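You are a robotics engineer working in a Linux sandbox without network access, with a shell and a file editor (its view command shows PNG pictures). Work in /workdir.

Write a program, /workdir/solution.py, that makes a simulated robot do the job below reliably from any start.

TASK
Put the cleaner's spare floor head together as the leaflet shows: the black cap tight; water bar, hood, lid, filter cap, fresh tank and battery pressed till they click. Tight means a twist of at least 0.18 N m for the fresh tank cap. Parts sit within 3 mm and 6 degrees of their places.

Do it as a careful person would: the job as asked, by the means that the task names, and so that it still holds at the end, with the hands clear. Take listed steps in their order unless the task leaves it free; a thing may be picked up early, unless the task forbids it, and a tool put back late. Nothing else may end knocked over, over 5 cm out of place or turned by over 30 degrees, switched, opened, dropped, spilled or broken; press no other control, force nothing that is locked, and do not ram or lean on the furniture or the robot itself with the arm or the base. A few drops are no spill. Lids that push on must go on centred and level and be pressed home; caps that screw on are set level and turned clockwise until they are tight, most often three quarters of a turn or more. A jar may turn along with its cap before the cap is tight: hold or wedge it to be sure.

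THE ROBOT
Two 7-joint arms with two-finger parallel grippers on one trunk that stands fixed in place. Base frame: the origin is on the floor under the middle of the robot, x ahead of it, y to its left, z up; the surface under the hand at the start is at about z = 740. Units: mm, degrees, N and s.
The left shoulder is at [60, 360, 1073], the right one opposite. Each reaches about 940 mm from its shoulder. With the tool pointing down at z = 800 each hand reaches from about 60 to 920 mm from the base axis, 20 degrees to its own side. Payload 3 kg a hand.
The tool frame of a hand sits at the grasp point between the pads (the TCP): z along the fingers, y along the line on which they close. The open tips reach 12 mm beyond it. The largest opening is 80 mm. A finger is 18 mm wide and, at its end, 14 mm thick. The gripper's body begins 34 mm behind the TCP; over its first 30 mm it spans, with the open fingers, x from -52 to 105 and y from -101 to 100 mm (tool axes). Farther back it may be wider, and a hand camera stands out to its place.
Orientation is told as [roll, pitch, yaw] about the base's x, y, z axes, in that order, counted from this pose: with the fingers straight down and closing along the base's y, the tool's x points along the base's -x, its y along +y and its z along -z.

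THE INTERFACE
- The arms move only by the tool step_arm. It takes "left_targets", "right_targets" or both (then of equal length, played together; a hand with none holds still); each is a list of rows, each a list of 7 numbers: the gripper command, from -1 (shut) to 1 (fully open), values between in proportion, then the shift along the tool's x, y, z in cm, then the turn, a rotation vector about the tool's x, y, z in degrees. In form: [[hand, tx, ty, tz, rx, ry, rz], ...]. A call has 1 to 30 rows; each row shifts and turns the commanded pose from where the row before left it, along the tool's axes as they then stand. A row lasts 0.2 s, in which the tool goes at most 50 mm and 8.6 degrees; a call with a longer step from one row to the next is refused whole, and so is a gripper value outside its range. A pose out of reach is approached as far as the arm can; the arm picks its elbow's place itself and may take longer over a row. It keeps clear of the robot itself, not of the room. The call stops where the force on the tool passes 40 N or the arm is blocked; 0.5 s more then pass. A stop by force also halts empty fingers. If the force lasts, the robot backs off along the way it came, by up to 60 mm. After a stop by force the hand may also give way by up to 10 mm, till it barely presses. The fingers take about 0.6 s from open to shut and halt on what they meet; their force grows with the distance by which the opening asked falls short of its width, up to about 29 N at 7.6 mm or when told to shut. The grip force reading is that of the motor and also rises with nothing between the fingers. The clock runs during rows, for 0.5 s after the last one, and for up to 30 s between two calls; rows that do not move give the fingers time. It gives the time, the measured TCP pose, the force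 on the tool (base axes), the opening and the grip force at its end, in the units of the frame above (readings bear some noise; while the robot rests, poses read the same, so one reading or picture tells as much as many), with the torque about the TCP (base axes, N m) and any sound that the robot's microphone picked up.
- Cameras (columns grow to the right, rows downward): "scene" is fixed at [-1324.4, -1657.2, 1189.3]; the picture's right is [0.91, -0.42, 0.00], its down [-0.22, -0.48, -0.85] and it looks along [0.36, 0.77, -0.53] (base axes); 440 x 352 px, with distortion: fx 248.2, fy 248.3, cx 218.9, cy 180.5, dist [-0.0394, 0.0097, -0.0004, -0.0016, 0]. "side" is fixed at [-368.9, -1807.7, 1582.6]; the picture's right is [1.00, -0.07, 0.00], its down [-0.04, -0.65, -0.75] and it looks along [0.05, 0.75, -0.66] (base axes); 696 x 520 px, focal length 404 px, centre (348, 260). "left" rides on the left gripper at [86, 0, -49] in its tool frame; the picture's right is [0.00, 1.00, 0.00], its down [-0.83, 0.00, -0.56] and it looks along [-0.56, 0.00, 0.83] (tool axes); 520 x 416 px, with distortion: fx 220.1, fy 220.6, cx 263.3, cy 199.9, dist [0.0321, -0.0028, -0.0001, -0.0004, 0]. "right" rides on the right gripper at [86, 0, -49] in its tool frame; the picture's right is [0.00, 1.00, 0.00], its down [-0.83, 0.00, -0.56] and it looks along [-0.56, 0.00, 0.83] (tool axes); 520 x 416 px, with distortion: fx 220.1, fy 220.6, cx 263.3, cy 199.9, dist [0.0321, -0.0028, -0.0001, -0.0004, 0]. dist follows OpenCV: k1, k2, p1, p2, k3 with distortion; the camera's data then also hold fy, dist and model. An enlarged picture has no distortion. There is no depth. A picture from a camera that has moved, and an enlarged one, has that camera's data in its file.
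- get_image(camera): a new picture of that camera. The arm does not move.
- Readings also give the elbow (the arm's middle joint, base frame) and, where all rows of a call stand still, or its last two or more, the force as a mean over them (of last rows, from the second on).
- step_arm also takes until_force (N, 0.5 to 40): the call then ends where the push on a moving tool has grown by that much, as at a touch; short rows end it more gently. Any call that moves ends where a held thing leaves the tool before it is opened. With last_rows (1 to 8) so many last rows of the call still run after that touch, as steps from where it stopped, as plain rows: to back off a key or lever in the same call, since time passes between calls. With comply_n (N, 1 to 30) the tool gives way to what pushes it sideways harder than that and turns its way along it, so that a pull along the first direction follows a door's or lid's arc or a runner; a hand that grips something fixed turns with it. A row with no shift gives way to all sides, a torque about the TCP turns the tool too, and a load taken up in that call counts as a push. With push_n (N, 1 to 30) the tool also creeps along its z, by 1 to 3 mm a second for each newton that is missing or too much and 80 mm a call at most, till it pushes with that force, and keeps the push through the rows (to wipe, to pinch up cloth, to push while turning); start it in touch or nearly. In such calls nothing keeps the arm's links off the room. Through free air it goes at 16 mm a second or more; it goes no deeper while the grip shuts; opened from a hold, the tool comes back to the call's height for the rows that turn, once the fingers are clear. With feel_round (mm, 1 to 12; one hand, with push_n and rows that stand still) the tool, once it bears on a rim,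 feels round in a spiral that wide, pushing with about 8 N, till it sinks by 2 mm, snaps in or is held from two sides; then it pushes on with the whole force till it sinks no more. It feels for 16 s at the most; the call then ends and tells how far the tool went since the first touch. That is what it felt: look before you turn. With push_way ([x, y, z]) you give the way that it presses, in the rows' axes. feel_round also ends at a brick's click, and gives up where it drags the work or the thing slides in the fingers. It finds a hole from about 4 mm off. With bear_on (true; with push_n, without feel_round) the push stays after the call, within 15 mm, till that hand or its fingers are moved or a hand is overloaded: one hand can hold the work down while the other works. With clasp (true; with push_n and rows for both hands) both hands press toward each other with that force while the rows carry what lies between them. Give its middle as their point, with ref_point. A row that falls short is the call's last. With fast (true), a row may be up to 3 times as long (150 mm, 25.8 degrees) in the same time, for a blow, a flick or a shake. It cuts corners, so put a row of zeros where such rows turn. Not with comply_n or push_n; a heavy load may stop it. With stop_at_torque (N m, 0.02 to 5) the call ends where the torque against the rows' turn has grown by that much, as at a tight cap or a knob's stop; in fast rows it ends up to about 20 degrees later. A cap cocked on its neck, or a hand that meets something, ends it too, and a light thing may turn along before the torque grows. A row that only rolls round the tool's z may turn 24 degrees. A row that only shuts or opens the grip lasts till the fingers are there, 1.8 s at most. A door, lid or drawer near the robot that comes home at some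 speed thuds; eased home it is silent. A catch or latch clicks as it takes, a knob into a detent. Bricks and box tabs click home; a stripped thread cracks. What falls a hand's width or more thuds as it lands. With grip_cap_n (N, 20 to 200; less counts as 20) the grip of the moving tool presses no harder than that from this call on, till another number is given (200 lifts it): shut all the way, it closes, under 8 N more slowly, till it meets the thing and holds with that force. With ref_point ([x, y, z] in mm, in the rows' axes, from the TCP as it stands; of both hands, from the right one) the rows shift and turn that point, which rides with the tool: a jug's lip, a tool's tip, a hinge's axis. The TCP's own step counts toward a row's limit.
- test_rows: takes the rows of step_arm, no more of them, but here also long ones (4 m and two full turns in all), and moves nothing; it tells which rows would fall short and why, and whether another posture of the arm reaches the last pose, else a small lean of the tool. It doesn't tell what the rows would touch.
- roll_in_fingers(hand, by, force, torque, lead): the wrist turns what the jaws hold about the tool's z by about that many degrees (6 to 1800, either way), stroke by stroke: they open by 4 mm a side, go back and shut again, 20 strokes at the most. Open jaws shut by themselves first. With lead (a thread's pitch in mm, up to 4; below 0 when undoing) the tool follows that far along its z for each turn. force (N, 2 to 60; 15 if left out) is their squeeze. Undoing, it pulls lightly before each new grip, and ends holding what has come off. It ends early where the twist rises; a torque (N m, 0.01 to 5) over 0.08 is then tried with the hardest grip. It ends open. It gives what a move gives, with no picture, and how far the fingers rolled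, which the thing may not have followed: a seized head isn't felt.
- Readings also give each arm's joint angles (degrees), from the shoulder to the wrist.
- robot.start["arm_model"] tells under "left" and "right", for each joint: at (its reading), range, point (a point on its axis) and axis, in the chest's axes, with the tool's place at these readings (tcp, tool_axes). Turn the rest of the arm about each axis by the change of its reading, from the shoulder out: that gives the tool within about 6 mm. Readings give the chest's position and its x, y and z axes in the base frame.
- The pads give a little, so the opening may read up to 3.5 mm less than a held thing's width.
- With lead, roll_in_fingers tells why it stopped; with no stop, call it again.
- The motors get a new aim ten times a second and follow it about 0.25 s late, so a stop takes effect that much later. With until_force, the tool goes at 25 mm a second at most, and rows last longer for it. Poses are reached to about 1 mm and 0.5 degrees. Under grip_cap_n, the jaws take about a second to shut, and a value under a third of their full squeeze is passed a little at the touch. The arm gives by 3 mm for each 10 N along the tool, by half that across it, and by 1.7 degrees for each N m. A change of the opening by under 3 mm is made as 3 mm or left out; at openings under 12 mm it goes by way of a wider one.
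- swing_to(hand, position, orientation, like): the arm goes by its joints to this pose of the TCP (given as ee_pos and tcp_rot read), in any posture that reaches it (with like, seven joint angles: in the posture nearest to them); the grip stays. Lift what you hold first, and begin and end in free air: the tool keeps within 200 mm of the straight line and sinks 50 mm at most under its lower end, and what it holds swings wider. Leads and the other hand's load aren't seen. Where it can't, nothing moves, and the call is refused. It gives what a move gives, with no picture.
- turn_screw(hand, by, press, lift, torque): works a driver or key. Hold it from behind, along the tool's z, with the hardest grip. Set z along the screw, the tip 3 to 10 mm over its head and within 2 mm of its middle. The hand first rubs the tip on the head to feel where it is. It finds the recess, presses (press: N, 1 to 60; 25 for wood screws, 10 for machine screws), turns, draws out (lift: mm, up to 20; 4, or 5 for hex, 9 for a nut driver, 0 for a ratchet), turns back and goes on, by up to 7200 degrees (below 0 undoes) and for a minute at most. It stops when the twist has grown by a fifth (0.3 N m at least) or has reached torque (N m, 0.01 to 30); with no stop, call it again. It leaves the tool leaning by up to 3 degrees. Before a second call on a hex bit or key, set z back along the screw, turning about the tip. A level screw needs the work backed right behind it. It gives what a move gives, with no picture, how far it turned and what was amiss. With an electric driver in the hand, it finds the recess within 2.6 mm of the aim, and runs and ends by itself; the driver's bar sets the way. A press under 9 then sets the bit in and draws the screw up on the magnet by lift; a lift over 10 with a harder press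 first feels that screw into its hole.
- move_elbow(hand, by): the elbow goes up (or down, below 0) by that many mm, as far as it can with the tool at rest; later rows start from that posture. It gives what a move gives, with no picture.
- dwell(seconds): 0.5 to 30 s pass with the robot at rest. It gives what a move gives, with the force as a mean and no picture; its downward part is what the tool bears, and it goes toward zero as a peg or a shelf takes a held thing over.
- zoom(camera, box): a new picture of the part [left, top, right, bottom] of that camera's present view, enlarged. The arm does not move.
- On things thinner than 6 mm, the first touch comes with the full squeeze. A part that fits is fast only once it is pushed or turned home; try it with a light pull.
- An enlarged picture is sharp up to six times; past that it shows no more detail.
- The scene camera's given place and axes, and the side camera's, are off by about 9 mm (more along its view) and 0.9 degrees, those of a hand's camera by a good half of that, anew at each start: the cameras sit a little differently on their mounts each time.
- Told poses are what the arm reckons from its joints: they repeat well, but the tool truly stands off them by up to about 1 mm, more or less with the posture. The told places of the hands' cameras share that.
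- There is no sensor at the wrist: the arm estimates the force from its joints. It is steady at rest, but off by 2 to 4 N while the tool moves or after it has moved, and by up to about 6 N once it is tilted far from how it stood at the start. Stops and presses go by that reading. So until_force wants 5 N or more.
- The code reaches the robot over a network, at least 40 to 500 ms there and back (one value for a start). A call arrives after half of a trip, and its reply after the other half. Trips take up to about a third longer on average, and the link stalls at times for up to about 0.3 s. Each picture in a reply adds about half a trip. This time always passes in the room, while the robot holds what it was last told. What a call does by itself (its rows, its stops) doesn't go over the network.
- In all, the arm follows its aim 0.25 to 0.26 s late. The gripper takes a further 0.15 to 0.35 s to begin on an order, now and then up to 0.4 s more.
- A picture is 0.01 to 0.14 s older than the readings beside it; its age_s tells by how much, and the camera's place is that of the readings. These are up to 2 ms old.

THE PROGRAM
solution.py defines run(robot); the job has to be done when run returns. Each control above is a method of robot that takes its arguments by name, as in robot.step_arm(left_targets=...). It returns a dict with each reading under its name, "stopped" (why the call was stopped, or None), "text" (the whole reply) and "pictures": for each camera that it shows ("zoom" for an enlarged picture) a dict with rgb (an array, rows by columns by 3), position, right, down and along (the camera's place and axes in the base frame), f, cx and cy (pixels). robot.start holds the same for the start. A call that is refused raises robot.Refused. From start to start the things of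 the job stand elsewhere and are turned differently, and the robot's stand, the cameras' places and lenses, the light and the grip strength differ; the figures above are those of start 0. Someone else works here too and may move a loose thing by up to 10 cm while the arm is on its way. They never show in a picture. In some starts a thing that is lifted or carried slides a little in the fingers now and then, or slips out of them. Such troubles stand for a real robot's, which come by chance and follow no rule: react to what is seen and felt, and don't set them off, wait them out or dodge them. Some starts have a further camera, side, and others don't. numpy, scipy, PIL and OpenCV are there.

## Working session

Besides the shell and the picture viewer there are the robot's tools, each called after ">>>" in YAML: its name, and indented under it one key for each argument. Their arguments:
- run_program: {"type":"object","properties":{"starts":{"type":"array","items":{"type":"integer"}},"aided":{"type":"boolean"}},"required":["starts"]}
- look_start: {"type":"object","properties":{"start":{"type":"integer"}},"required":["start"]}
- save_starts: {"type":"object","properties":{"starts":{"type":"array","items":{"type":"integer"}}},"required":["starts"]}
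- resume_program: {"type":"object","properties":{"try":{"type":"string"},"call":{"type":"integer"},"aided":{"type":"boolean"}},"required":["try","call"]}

Start 0 reads:
time_s: 0.0
left_ee_pos: [515.9, 213.9, 1041.7]
left_tcp_rot: [0.0, 0.0, 0.0]
left_force: [0.0, -0.1, -0.1]
left_torque: [0.01, -0.01, 0.0]
left_grip_width: 80.1
left_finger_force: 0.0
left_joint angles: [12.0, -9.8, 5.6, 134.3, 1.2, 55.5, 16.9]
left_elbow: [85.1, 346.9, 1398.1]
right_ee_pos: [516.2, -231.4, 1029.7]
right_tcp_rot: [0.0, 0.0, -0.1]
right_force: [0.0, 0.1, 0.0]
right_torque: [-0.01, 0.0, 0.0]
right_grip_width: 80.1
right_finger_force: 0.0
right_joint angles: [10.1, -9.7, 5.5, 136.1, 1.2, 53.6, 14.9]
right_elbow: [86.3, -347.0, 1398.1]
chest position: [0.0, 0.0, 1072.9]
chest axes: [[1.0, 0.0, 0.0], [0.0, 1.0, 0.0], [0.0, 0.0, 1.0]]
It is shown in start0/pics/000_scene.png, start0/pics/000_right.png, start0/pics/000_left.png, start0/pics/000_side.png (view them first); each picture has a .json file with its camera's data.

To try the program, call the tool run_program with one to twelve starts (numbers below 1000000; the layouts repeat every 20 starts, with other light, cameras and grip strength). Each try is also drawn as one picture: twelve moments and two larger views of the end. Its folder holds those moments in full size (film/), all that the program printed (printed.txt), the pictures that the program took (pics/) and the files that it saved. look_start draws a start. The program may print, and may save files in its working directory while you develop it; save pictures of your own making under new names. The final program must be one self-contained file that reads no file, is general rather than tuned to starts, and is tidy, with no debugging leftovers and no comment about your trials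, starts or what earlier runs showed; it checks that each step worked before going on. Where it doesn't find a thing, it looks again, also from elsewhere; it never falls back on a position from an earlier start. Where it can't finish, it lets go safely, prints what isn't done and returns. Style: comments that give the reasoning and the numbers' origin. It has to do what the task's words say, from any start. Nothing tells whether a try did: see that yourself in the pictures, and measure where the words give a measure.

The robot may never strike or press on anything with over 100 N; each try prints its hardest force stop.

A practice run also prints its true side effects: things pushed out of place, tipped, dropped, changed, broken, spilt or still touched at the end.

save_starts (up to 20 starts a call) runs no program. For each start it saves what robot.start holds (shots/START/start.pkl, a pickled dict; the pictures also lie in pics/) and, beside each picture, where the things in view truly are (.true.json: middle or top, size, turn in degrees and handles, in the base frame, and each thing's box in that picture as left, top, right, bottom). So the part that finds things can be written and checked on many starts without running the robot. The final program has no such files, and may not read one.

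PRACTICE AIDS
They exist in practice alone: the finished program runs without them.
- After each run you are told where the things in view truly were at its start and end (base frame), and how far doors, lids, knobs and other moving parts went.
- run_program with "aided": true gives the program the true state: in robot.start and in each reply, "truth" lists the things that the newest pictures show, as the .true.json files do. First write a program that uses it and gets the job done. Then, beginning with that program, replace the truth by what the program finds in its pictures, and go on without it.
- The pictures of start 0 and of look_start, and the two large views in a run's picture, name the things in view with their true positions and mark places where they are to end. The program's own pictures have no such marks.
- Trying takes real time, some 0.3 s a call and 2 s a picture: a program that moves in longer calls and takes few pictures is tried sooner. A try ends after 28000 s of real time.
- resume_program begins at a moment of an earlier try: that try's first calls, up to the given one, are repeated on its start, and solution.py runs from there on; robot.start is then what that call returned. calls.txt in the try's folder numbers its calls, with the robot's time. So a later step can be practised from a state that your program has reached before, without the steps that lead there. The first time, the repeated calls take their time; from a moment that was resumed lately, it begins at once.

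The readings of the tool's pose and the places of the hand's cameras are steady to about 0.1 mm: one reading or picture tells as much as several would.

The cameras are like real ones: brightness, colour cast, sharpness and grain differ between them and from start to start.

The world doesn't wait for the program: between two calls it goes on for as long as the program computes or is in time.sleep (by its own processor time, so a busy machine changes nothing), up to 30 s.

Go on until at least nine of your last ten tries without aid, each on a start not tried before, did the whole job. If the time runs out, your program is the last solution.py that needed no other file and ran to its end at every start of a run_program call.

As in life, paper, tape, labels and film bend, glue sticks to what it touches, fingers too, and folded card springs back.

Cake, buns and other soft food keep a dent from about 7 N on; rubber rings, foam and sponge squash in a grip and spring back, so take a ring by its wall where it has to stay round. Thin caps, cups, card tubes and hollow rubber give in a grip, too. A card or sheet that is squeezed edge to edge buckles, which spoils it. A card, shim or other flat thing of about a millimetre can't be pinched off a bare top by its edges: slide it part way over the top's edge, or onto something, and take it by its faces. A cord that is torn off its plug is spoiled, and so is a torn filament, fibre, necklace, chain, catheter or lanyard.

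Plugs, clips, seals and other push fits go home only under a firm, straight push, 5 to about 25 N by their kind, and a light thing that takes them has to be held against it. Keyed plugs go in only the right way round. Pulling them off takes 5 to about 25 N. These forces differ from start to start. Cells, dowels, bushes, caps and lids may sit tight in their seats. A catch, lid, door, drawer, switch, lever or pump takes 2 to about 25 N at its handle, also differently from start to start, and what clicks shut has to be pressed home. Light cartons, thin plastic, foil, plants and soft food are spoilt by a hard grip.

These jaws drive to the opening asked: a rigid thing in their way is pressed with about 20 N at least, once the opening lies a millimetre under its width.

```bash
cd /workdir; ls -laR . | head -50; cat start0/pics/*.json; nproc; free -g; python3 -V
```

```text
.:
total 16
drwxr-xr-x  4 agent agent 4096 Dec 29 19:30 .
drwxr-xr-x 22 root  root  4096 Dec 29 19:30 ..
drwxr-xr-x  2 agent agent 4096 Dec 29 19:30 pics
drwxr-xr-x  3 agent agent 4096 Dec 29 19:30 start0

./pics:
total 8
drwxr-xr-x 2 agent agent 4096 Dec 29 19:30 .
drwxr-xr-x 4 agent agent 4096 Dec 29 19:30 ..

./start0:
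total 12
drwxr-xr-x 3 agent agent 4096 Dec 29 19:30 .
drwxr-xr-x 4 agent agent 4096 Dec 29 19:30 ..
drwxr-xr-x 2 agent agent 4096 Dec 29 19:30 pics

./start0/pics:
total 1488
drwxr-xr-x 2 agent agent   4096 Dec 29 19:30 .
drwxr-xr-x 3 agent agent   4096 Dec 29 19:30 ..
-rw-r--r-- 1 agent agent    274 Jan  1  1970 000_left.json
-rw-r--r-- 1 agent agent 326033 Jan  1  1970 000_left.png
-rw-r--r-- 1 agent agent    275 Jan  1  1970 000_right.json
-rw-r--r-- 1 agent agent 298445 Jan  1  1970 000_right.png
-rw-r--r-- 1 agent agent    278 Jan  1  1970 000_scene.json
-rw-r--r-- 1 agent agent 242733 Jan  1  1970 000_scene.png
-rw-r--r-- 1 agent agent    198 Jan  1  1970 000_side.json
-rw-r--r-- 1 agent agent 626254 Jan  1  1970 000_side.png
{"position": [428.9, 213.9, 1090.2], "right": [-0.0002, 1.0, -0.0005], "down": [0.8263, 0.0005, 0.5632], "along": [0.5633, -0.0003, -0.8263], "f": 220.1, "cx": 263.3, "cy": 199.9, "fy": 220.6, "dist": [0.0321, -0.0028, -0.0001, -0.0004, 0], "model": "radial", "age_s": 0.04}{"position": [430.4, -231.7, 1078.5], "right": [0.0012, 1.0, 0.0002], "down": [0.8266, -0.0011, 0.5628], "along": [0.5628, -0.0005, -0.8266], "f": 220.1, "cx": 263.3, "cy": 199.9, "fy": 220.6, "dist": [0.0321, -0.0028, -0.0001, -0.0004, 0], "model": "radial", "age_s": 0.036}{"position": [-1324.4, -1657.2, 1189.3], "right": [0.9084, -0.4181, 0.0], "down": [-0.2202, -0.4785, -0.85], "along": [0.3554, 0.7722, -0.5268], "f": 248.2, "cx": 218.9, "cy": 180.5, "fy": 248.3, "dist": [-0.0394, 0.0097, -0.0004, -0.0016, 0], "model": "radial", "age_s": 0.101}{"position": [-368.9, -1807.7, 1582.6], "right": [0.9977, -0.0676, 0.0], "down": [-0.0443, -0.6543, -0.7549], "along": [0.051, 0.7532, -0.6558], "f": 404.1, "cx": 348.0, "cy": 260.0, "age_s": 0.068}2
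               total        used        free      shared  buff/cache   available
Mem:               3           0           3           0           0           3
Swap:              0           0           0
Python 3.13.15
```

View /workdir/start0/pics/000_scene.png

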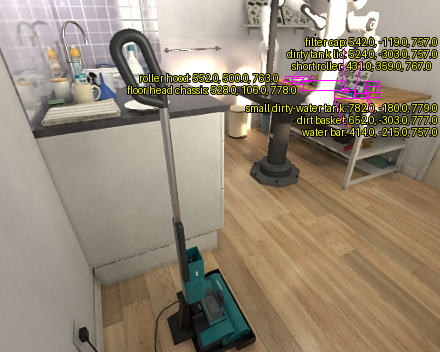

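View /workdir/start0/pics/000_right.png

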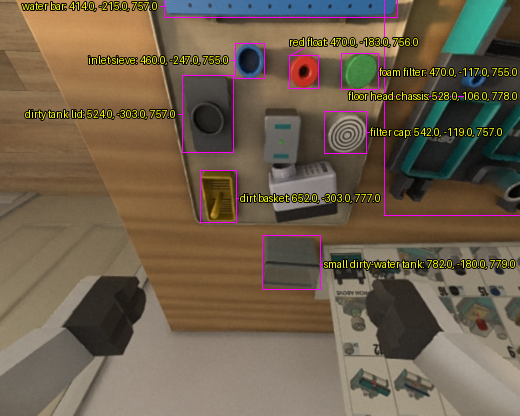

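View /workdir/start0/pics/000_left.png

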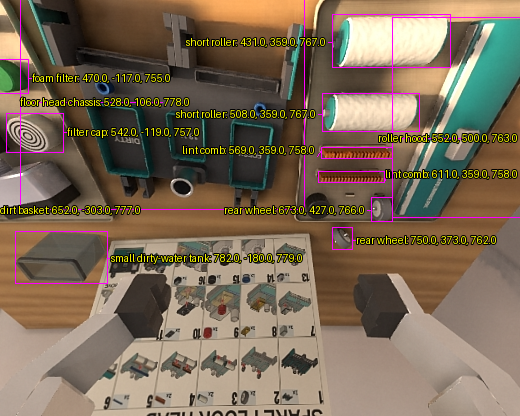

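View /workdir/start0/pics/000_side.png

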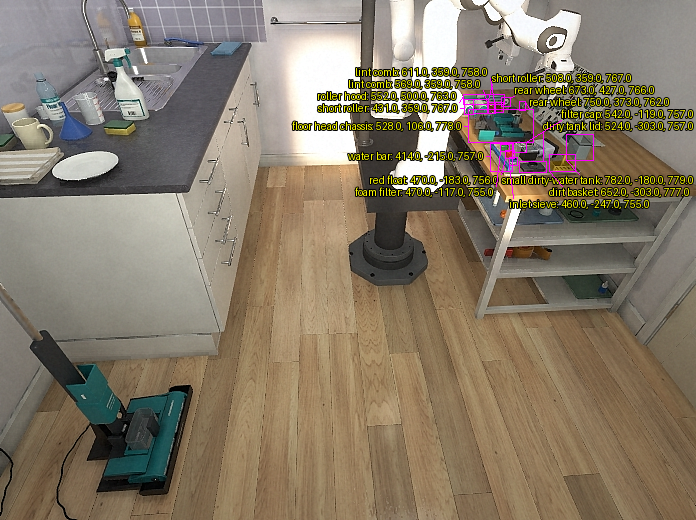

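>>> save_starts:
  starts: [0,1,2,3,4,5,6,7,8,9,10,11,12,13,14,15,16,17,18,19]

```text
shots/0: start.pkl, pics/000_scene.true.json, pics/000_right.true.json, pics/000_left.true.json, pics/000_side.true.json
shots/1: start.pkl, pics/000_scene.true.json, pics/000_right.true.json, pics/000_left.true.json, pics/000_side.true.json
shots/2: start.pkl, pics/000_scene.true.json, pics/000_right.true.json, pics/000_left.true.json, pics/000_side.true.json
shots/3: start.pkl, pics/000_scene.true.json, pics/000_right.true.json, pics/000_left.true.json, pics/000_side.true.json
shots/4: start.pkl, pics/000_scene.true.json, pics/000_right.true.json, pics/000_left.true.json, pics/000_side.true.json
shots/5: start.pkl, pics/000_scene.true.json, pics/000_right.true.json, pics/000_left.true.json, pics/000_side.true.json
shots/6: start.pkl, pics/000_scene.true.json, pics/000_right.true.json, pics/000_left.true.json, pics/000_side.true.json
shots/7: start.pkl, pics/000_scene.true.json, pics/000_right.true.json, pics/000_left.true.json, pics/000_side.true.json
shots/8: start.pkl, pics/000_scene.true.json, pics/000_right.true.json, pics/000_left.true.json, pics/000_side.true.json
shots/9: start.pkl, pics/000_scene.true.json, pics/000_right.true.json, pics/000_left.true.json, pics/000_side.true.json
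shots/10: start.pkl, pics/000_scene.true.json, pics/000_right.true.json, pics/000_left.true.json, pics/000_side.true.json
shots/11: start.pkl, pics/000_scene.true.json, pics/000_right.true.json, pics/000_left.true.json, pics/000_side.true.json
shots/12: start.pkl, pics/000_scene.true.json, pics/000_right.true.json, pics/000_left.true.json, pics/000_side.true.json
shots/13: start.pkl, pics/000_scene.true.json, pics/000_right.true.json, pics/000_left.true.json, pics/000_side.true.json
shots/14: start.pkl, pics/000_scene.true.json, pics/000_right.true.json, pics/000_left.true.json, pics/000_side.true.json
shots/15: start.pkl, pics/000_scene.true.json, pics/000_right.true.json, pics/000_left.true.json, pics/000_side.true.json
shots/16: start.pkl, pics/000_scene.true.json, pics/000_right.true.json, pics/000_left.true.json, pics/000_side.true.json
shots/17: start.pkl, pics/000_scene.true.json, pics/000_right.true.json, pics/000_left.true.json, pics/000_side.true.json
shots/18: start.pkl, pics/000_scene.true.json, pics/000_right.true.json, pics/000_left.true.json, pics/000_side.true.json
shots/19: start.pkl, pics/000_scene.true.json, pics/000_right.true.json, pics/000_left.true.json, pics/000_side.true.json
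```

>>> look_start:
  start: 1

```text
time_s: 0.0
left_ee_pos: [546.4, 198.6, 1080.5]
left_tcp_rot: [0.0, 0.0, 0.2]
left_force: [0.1, 0.1, 0.2]
left_torque: [0.0, 0.0, -0.01]
left_grip_width: 80.0
left_finger_force: 0.1
left_joint angles: [11.1, -6.3, 7.0, 124.4, 0.8, 61.9, 17.9]
left_elbow: [104.1, 341.0, 1396.1]
right_ee_pos: [515.8, -237.1, 1057.7]
right_tcp_rot: [0.0, 0.0, 0.1]
right_force: [0.0, 0.0, 0.0]
right_torque: [0.0, 0.01, 0.01]
right_grip_width: 80.0
right_finger_force: 0.1
right_joint angles: [8.0, -12.1, 6.9, 134.1, 1.7, 57.8, 13.7]
right_elbow: [72.9, -347.8, 1399.0]
chest position: [-0.0, 0.1, 1073.0]
chest axes: [[1.0, 0.0004, 0.0], [-0.0004, 1.0, 0.0], [0.0, 0.0, 1.0]]
head pan, tilt: [6.6, 44.7]
pictures: runs/002_start1/pics/000_scene.png, runs/002_start1/pics/000_right.png, runs/002_start1/pics/000_left.png, runs/002_start1/pics/000_side.png
```

```bash
cd /workdir; ls shots/0 shots/0/pics; cat shots/0/pics/000_left.true.json; echo; cat shots/0/pics/000_right.true.json; python3 -c "
import pickle
d=pickle.load(open('shots/0/start.pkl','rb'))
for k,v in d.items():
    if k=='pictures':
        for c,p in v.items(): print(c,{a:(b.shape if hasattr(b,'shape') else b) for a,b in p.items()})
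    else: print(k,':',v)
"; pip list 2>/dev/null; which gcc g++ cc
```

```text
shots/0:
pics
start.pkl

shots/0/pics:
000_left.json
000_left.png
000_left.true.json
000_right.json
000_right.png
000_right.true.json
000_scene.json
000_scene.png
000_scene.true.json
000_side.json
000_side.png
000_side.true.json
{"time_s": 0.0, "things": [{"name": "floor head chassis", "centre": [528.0, 106.0, 778.0], "size": [272.0, 260.0, 76.0], "yaw": -97.0, "tilt": 0, "foot_top_z": [740.0, 816.0], "box": [20, -23, 304, 209]}, {"name": "rear wheel", "centre": [673.0, 427.0, 766.0], "size": [30.0, 44.0, 44.0], "yaw": -90.0, "tilt": 2, "foot_top_z": [743.0, 789.0], "box": [371, 197, 392, 221]}, {"name": "short roller", "centre": [431.0, 359.0, 767.0], "size": [124.0, 46.0, 46.0], "yaw": -90.0, "tilt": 3, "foot_top_z": [743.0, 791.0], "box": [332, 14, 450, 67]}, {"name": "lint comb", "centre": [569.0, 359.0, 758.0], "size": [100.0, 8.0, 28.0], "yaw": -90.0, "tilt": 0, "foot_top_z": [744.0, 772.0], "box": [321, 147, 392, 158]}, {"name": "rear wheel", "centre": [750.0, 373.0, 762.0], "size": [30.0, 44.0, 44.0], "yaw": 140.0, "tilt": 0, "foot_top_z": [740.0, 784.0], "box": [332, 227, 352, 249]}, {"name": "short roller", "centre": [508.0, 359.0, 767.0], "size": [124.0, 46.0, 46.0], "yaw": -90.0, "tilt": 3, "foot_top_z": [743.0, 791.0], "box": [322, 93, 419, 131]}, {"name": "lint comb", "centre": [611.0, 359.0, 758.0], "size": [100.0, 8.0, 28.0], "yaw": -90.0, "tilt": 0, "foot_top_z": [744.0, 772.0], "box": [318, 171, 384, 182]}, {"name": "small dirty-water tank", "centre": [782.0, -180.0, 779.0], "size": [56.0, 96.0, 78.0], "yaw": -5.0, "tilt": 0, "foot_top_z": [740.0, 818.0], "box": [15, 231, 107, 283]}, {"name": "dirt basket", "centre": [652.0, -303.0, 777.0], "size": [49.0, 89.0, 66.0], "yaw":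 -90.0, "tilt": 0, "foot_top_z": [744.0, 810.0], "box": [-11, 202, -1, 218]}, {"name": "red float", "centre": [470.0, -183.0, 756.0], "size": [32.0, 30.0, 24.0], "yaw": -90.0, "tilt": 0, "foot_top_z": [744.0, 768.0]}, {"name": "foam filter", "centre": [470.0, -117.0, 755.0], "size": [35.0, 35.0, 22.0], "yaw": -90.0, "tilt": 0, "foot_top_z": [744.0, 766.0], "box": [-13, 59, 28, 93]}, {"name": "inlet sieve", "centre": [460.0, -247.0, 755.0], "size": [33.0, 33.0, 23.0], "yaw": -90.0, "tilt": 0, "foot_top_z": [744.0, 767.0]}, {"name": "water bar", "centre": [414.0, -215.0, 757.0], "size": [230.0, 14.0, 24.0], "yaw": -90.0, "tilt": 0, "foot_top_z": [745.0, 769.0]}, {"name": "roller hood", "centre": [552.0, 500.0, 763.0], "size": [279.0, 81.0, 38.0], "yaw": 0.0, "tilt": 0, "foot_top_z": [744.0, 782.0], "box": [392, 17, 540, 217]}, {"name": "dirty tank lid", "centre": [524.0, -303.0, 757.0], "size": [56.0, 96.0, 27.0], "yaw": -90.0, "tilt": 0, "foot_top_z": [744.0, 771.0]}, {"name": "filter cap", "centre": [542.0, -119.0, 757.0], "size": [49.0, 49.0, 27.0], "yaw": -90.0, "tilt": 0, "foot_top_z": [744.0, 771.0], "box": [6, 113, 63, 152]}]}
{"time_s": 0.0, "things": [{"name": "floor head chassis", "centre": [528.0, 106.0, 778.0], "size": [272.0, 260.0, 76.0], "yaw": -97.0, "tilt": 0, "foot_top_z": [740.0, 816.0], "box": [384, -24, 542, 215]}, {"name": "rear wheel", "centre": [673.0, 427.0, 766.0], "size": [30.0, 44.0, 44.0], "yaw": -90.0, "tilt": 2, "foot_top_z": [743.0, 789.0]}, {"name": "short roller", "centre": [431.0, 359.0, 767.0], "size": [124.0, 46.0, 46.0], "yaw": -90.0, "tilt": 3, "foot_top_z": [743.0, 791.0]}, {"name": "lint comb", "centre": [569.0, 359.0, 758.0], "size": [100.0, 8.0, 28.0], "yaw": -90.0, "tilt": 0, "foot_top_z": [744.0, 772.0]}, {"name": "rear wheel",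 "centre": [750.0, 373.0, 762.0], "size": [30.0, 44.0, 44.0], "yaw": 140.0, "tilt": 0, "foot_top_z": [740.0, 784.0]}, {"name": "short roller", "centre": [508.0, 359.0, 767.0], "size": [124.0, 46.0, 46.0], "yaw": -90.0, "tilt": 3, "foot_top_z": [743.0, 791.0]}, {"name": "lint comb", "centre": [611.0, 359.0, 758.0], "size": [100.0, 8.0, 28.0], "yaw": -90.0, "tilt": 0, "foot_top_z": [744.0, 772.0]}, {"name": "small dirty-water tank", "centre": [782.0, -180.0, 779.0], "size": [56.0, 96.0, 78.0], "yaw": -5.0, "tilt": 0, "foot_top_z": [740.0, 818.0], "box": [262, 235, 320, 289]}, {"name": "dirt basket", "centre": [652.0, -303.0, 777.0], "size": [49.0, 89.0, 66.0], "yaw": -90.0, "tilt": 0, "foot_top_z": [744.0, 810.0], "box": [200, 170, 236, 222]}, {"name": "red float", "centre": [470.0, -183.0, 756.0], "size": [32.0, 30.0, 24.0], "yaw": -90.0, "tilt": 0, "foot_top_z": [744.0, 768.0], "box": [289, 55, 318, 88]}, {"name": "foam filter", "centre": [470.0, -117.0, 755.0], "size": [35.0, 35.0, 22.0], "yaw": -90.0, "tilt": 0, "foot_top_z": [744.0, 766.0], "box": [341, 53, 378, 89]}, {"name": "inlet sieve", "centre": [460.0, -247.0, 755.0], "size": [33.0, 33.0, 23.0], "yaw": -90.0, "tilt": 0, "foot_top_z": [744.0, 767.0], "box": [235, 43, 264, 78]}, {"name": "water bar", "centre": [414.0, -215.0, 757.0], "size": [230.0, 14.0, 24.0], "yaw": -90.0, "tilt": 0, "foot_top_z": [745.0, 769.0], "box": [164, -6, 397, 17]}, {"name": "roller hood", "centre": [552.0, 500.0, 763.0], "size": [279.0, 81.0, 38.0], "yaw": 0.0, "tilt": 0, "foot_top_z": [744.0, 782.0]}, {"name": "dirty tank lid", "centre": [524.0, -303.0, 757.0], "size": [56.0, 96.0, 27.0], "yaw": -90.0, "tilt": 0, "foot_top_z": [744.0, 771.0], "box": [182, 75, 233, 152]}, {"name": "filter cap", "centre": [542.0, -119.0, 757.0], "size":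 [49.0, 49.0, 27.0], "yaw": -90.0, "tilt": 0, "foot_top_z": [744.0, 771.0], "box": [324, 111, 366, 153]}]}stopped : None
text : time_s: 0.0
left_ee_pos: [515.9, 213.9, 1041.7]
left_tcp_rot: [0.0, 0.0, 0.0]
left_force: [0.0, -0.1, -0.1]
left_torque: [0.01, -0.01, 0.0]
left_grip_width: 80.1
left_finger_force: 0.0
left_joint angles: [12.0, -9.8, 5.6, 134.3, 1.2, 55.5, 16.9]
left_elbow: [85.1, 346.9, 1398.1]
right_ee_pos: [516.2, -231.4, 1029.7]
right_tcp_rot: [0.0, 0.0, -0.1]
right_force: [0.0, 0.1, 0.0]
right_torque: [-0.01, 0.0, 0.0]
right_grip_width: 80.1
right_finger_force: 0.0
right_joint angles: [10.1, -9.7, 5.5, 136.1, 1.2, 53.6, 14.9]
right_elbow: [86.3, -347.0, 1398.1]
chest position: [0.0, 0.0, 1072.9]
chest axes: [[1.0, 0.0, 0.0], [0.0, 1.0, 0.0], [0.0, 0.0, 1.0]]
time_s : 0.0
left_ee_pos : [515.9, 213.9, 1041.7]
left_tcp_rot : [0.0, 0.0, 0.0]
left_force : [0.0, -0.1, -0.1]
left_torque : [0.01, -0.01, 0.0]
left_grip_width : 80.1
left_finger_force : 0.0
left_joint angles : [12.0, -9.8, 5.6, 134.3, 1.2, 55.5, 16.9]
left_elbow : [85.1, 346.9, 1398.1]
right_ee_pos : [516.2, -231.4, 1029.7]
right_tcp_rot : [0.0, 0.0, -0.1]
right_force : [0.0, 0.1, 0.0]
right_torque : [-0.01, 0.0, 0.0]
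right_grip_width : 80.1
right_finger_force : 0.0
right_joint angles : [10.1, -9.7, 5.5, 136.1, 1.2, 53.6, 14.9]
right_elbow : [86.3, -347.0, 1398.1]
chest position : [0.0, 0.0, 1072.9]
chest axes : [[1.0, 0.0, 0.0], [0.0, 1.0, 0.0], [0.0, 0.0, 1.0]]
scene {'position': (3,), 'right': (3,), 'down': (3,), 'along': (3,), 'f': 248.2, 'cx': 218.9, 'cy': 180.5, 'fy': 248.3, 'dist': (5,), 'model': 'radial', 'age_s': 0.101, 'rgb': (352, 440, 3)}
right {'position': (3,), 'right': (3,), 'down': (3,), 'along': (3,), 'f': 220.1, 'cx': 263.3, 'cy': 199.9, 'fy': 220.6, 'dist': (5,), 'model': 'radial', 'age_s': 0.036, 'rgb': (416, 520, 3)}
left {'position': (3,), 'right': (3,), 'down': (3,), 'along': (3,), 'f': 220.1, 'cx': 263.3, 'cy': 199.9, 'fy': 220.6, 'dist': (5,), 'model': 'radial', 'age_s': 0.04, 'rgb': (416, 520, 3)}
side {'position': (3,), 'right': (3,), 'down': (3,), 'along': (3,), 'f': 404.1, 'cx': 348.0, 'cy': 260.0, 'age_s': 0.068, 'rgb': (520, 696, 3)}
arm_model : {'left': {'at': [12.02, -9.85, 5.61, 134.33, 1.17, 55.46, 16.92], 'range': [[-164.0, 164.0], [-99.0, 99.0], [-164.0, 164.0], [6.0, 174.0], [-164.0, 164.0], [-33.0, 179.0], [-209.0, 119.0]], 'point': [[60.0, 360.0, 0.0], [60.0, 360.0, 0.0], [7.2, 371.3, 311.3], [84.6, 346.5, 325.4], [431.6, 239.4, 175.7], [431.6, 239.4, 175.7], [515.8, 213.8, 68.7]], 'axis': [[0.0, 0.0, -1.0], [0.2083, 0.9781, 0.0], [0.1672, -0.0356, -0.9853], [0.3015, 0.9533, 0.0167], [-0.7883, 0.2394, 0.5668], [0.2905, 0.9569, -0.0001], [-0.0002, 0.0002, 1.0]], 'slides': [False, False, False, False, False, False, False], 'tcp': [515.8, 213.8, -31.3], 'tool_axes': [[-1.0, -0.0006, -0.0002], [-0.0006, 1.0, -0.0002], [0.0002, -0.0002, -1.0]]}, 'right': {'at': [10.08, -9.72, 5.53, 136.11, 1.18, 53.57, 14.88], 'range': [[-164.0, 164.0], [-99.0, 99.0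], [-164.0, 164.0], [6.0, 174.0], [-164.0, 164.0], [-33.0, 179.0], [-209.0, 119.0]], 'point': [[60.0, -360.0, 0.0], [60.0, -360.0, 0.0], [7.4, -369.3, 311.5], [85.7, -347.3, 325.3], [431.3, -254.0, 163.7], [431.3, -254.0, 163.7], [516.4, -231.5, 56.7]], 'axis': [[0.0, 0.0, 1.0], [-0.175, 0.9846, 0.0], [-0.1663, -0.0296, 0.9856], [-0.2678, 0.9634, -0.0163], [0.7777, 0.2061, -0.5938], [-0.256, 0.9667, 0.0003], [0.0, 0.0003, -1.0]], 'slides': [False, False, False, False, False, False, False], 'tcp': [516.4, -231.4, -43.3], 'tool_axes': [[-1.0, 0.0009, 0.0], [0.0009, 1.0, 0.0003], [0.0, 0.0003, -1.0]]}}which: no gcc in (/usr/local/sbin:/usr/local/bin:/usr/sbin:/usr/bin:/sbin:/bin)
which: no g++ in (/usr/local/sbin:/usr/local/bin:/usr/sbin:/usr/bin:/sbin:/bin)
which: no cc in (/usr/local/sbin:/usr/local/bin:/usr/sbin:/usr/bin:/sbin:/bin)
```

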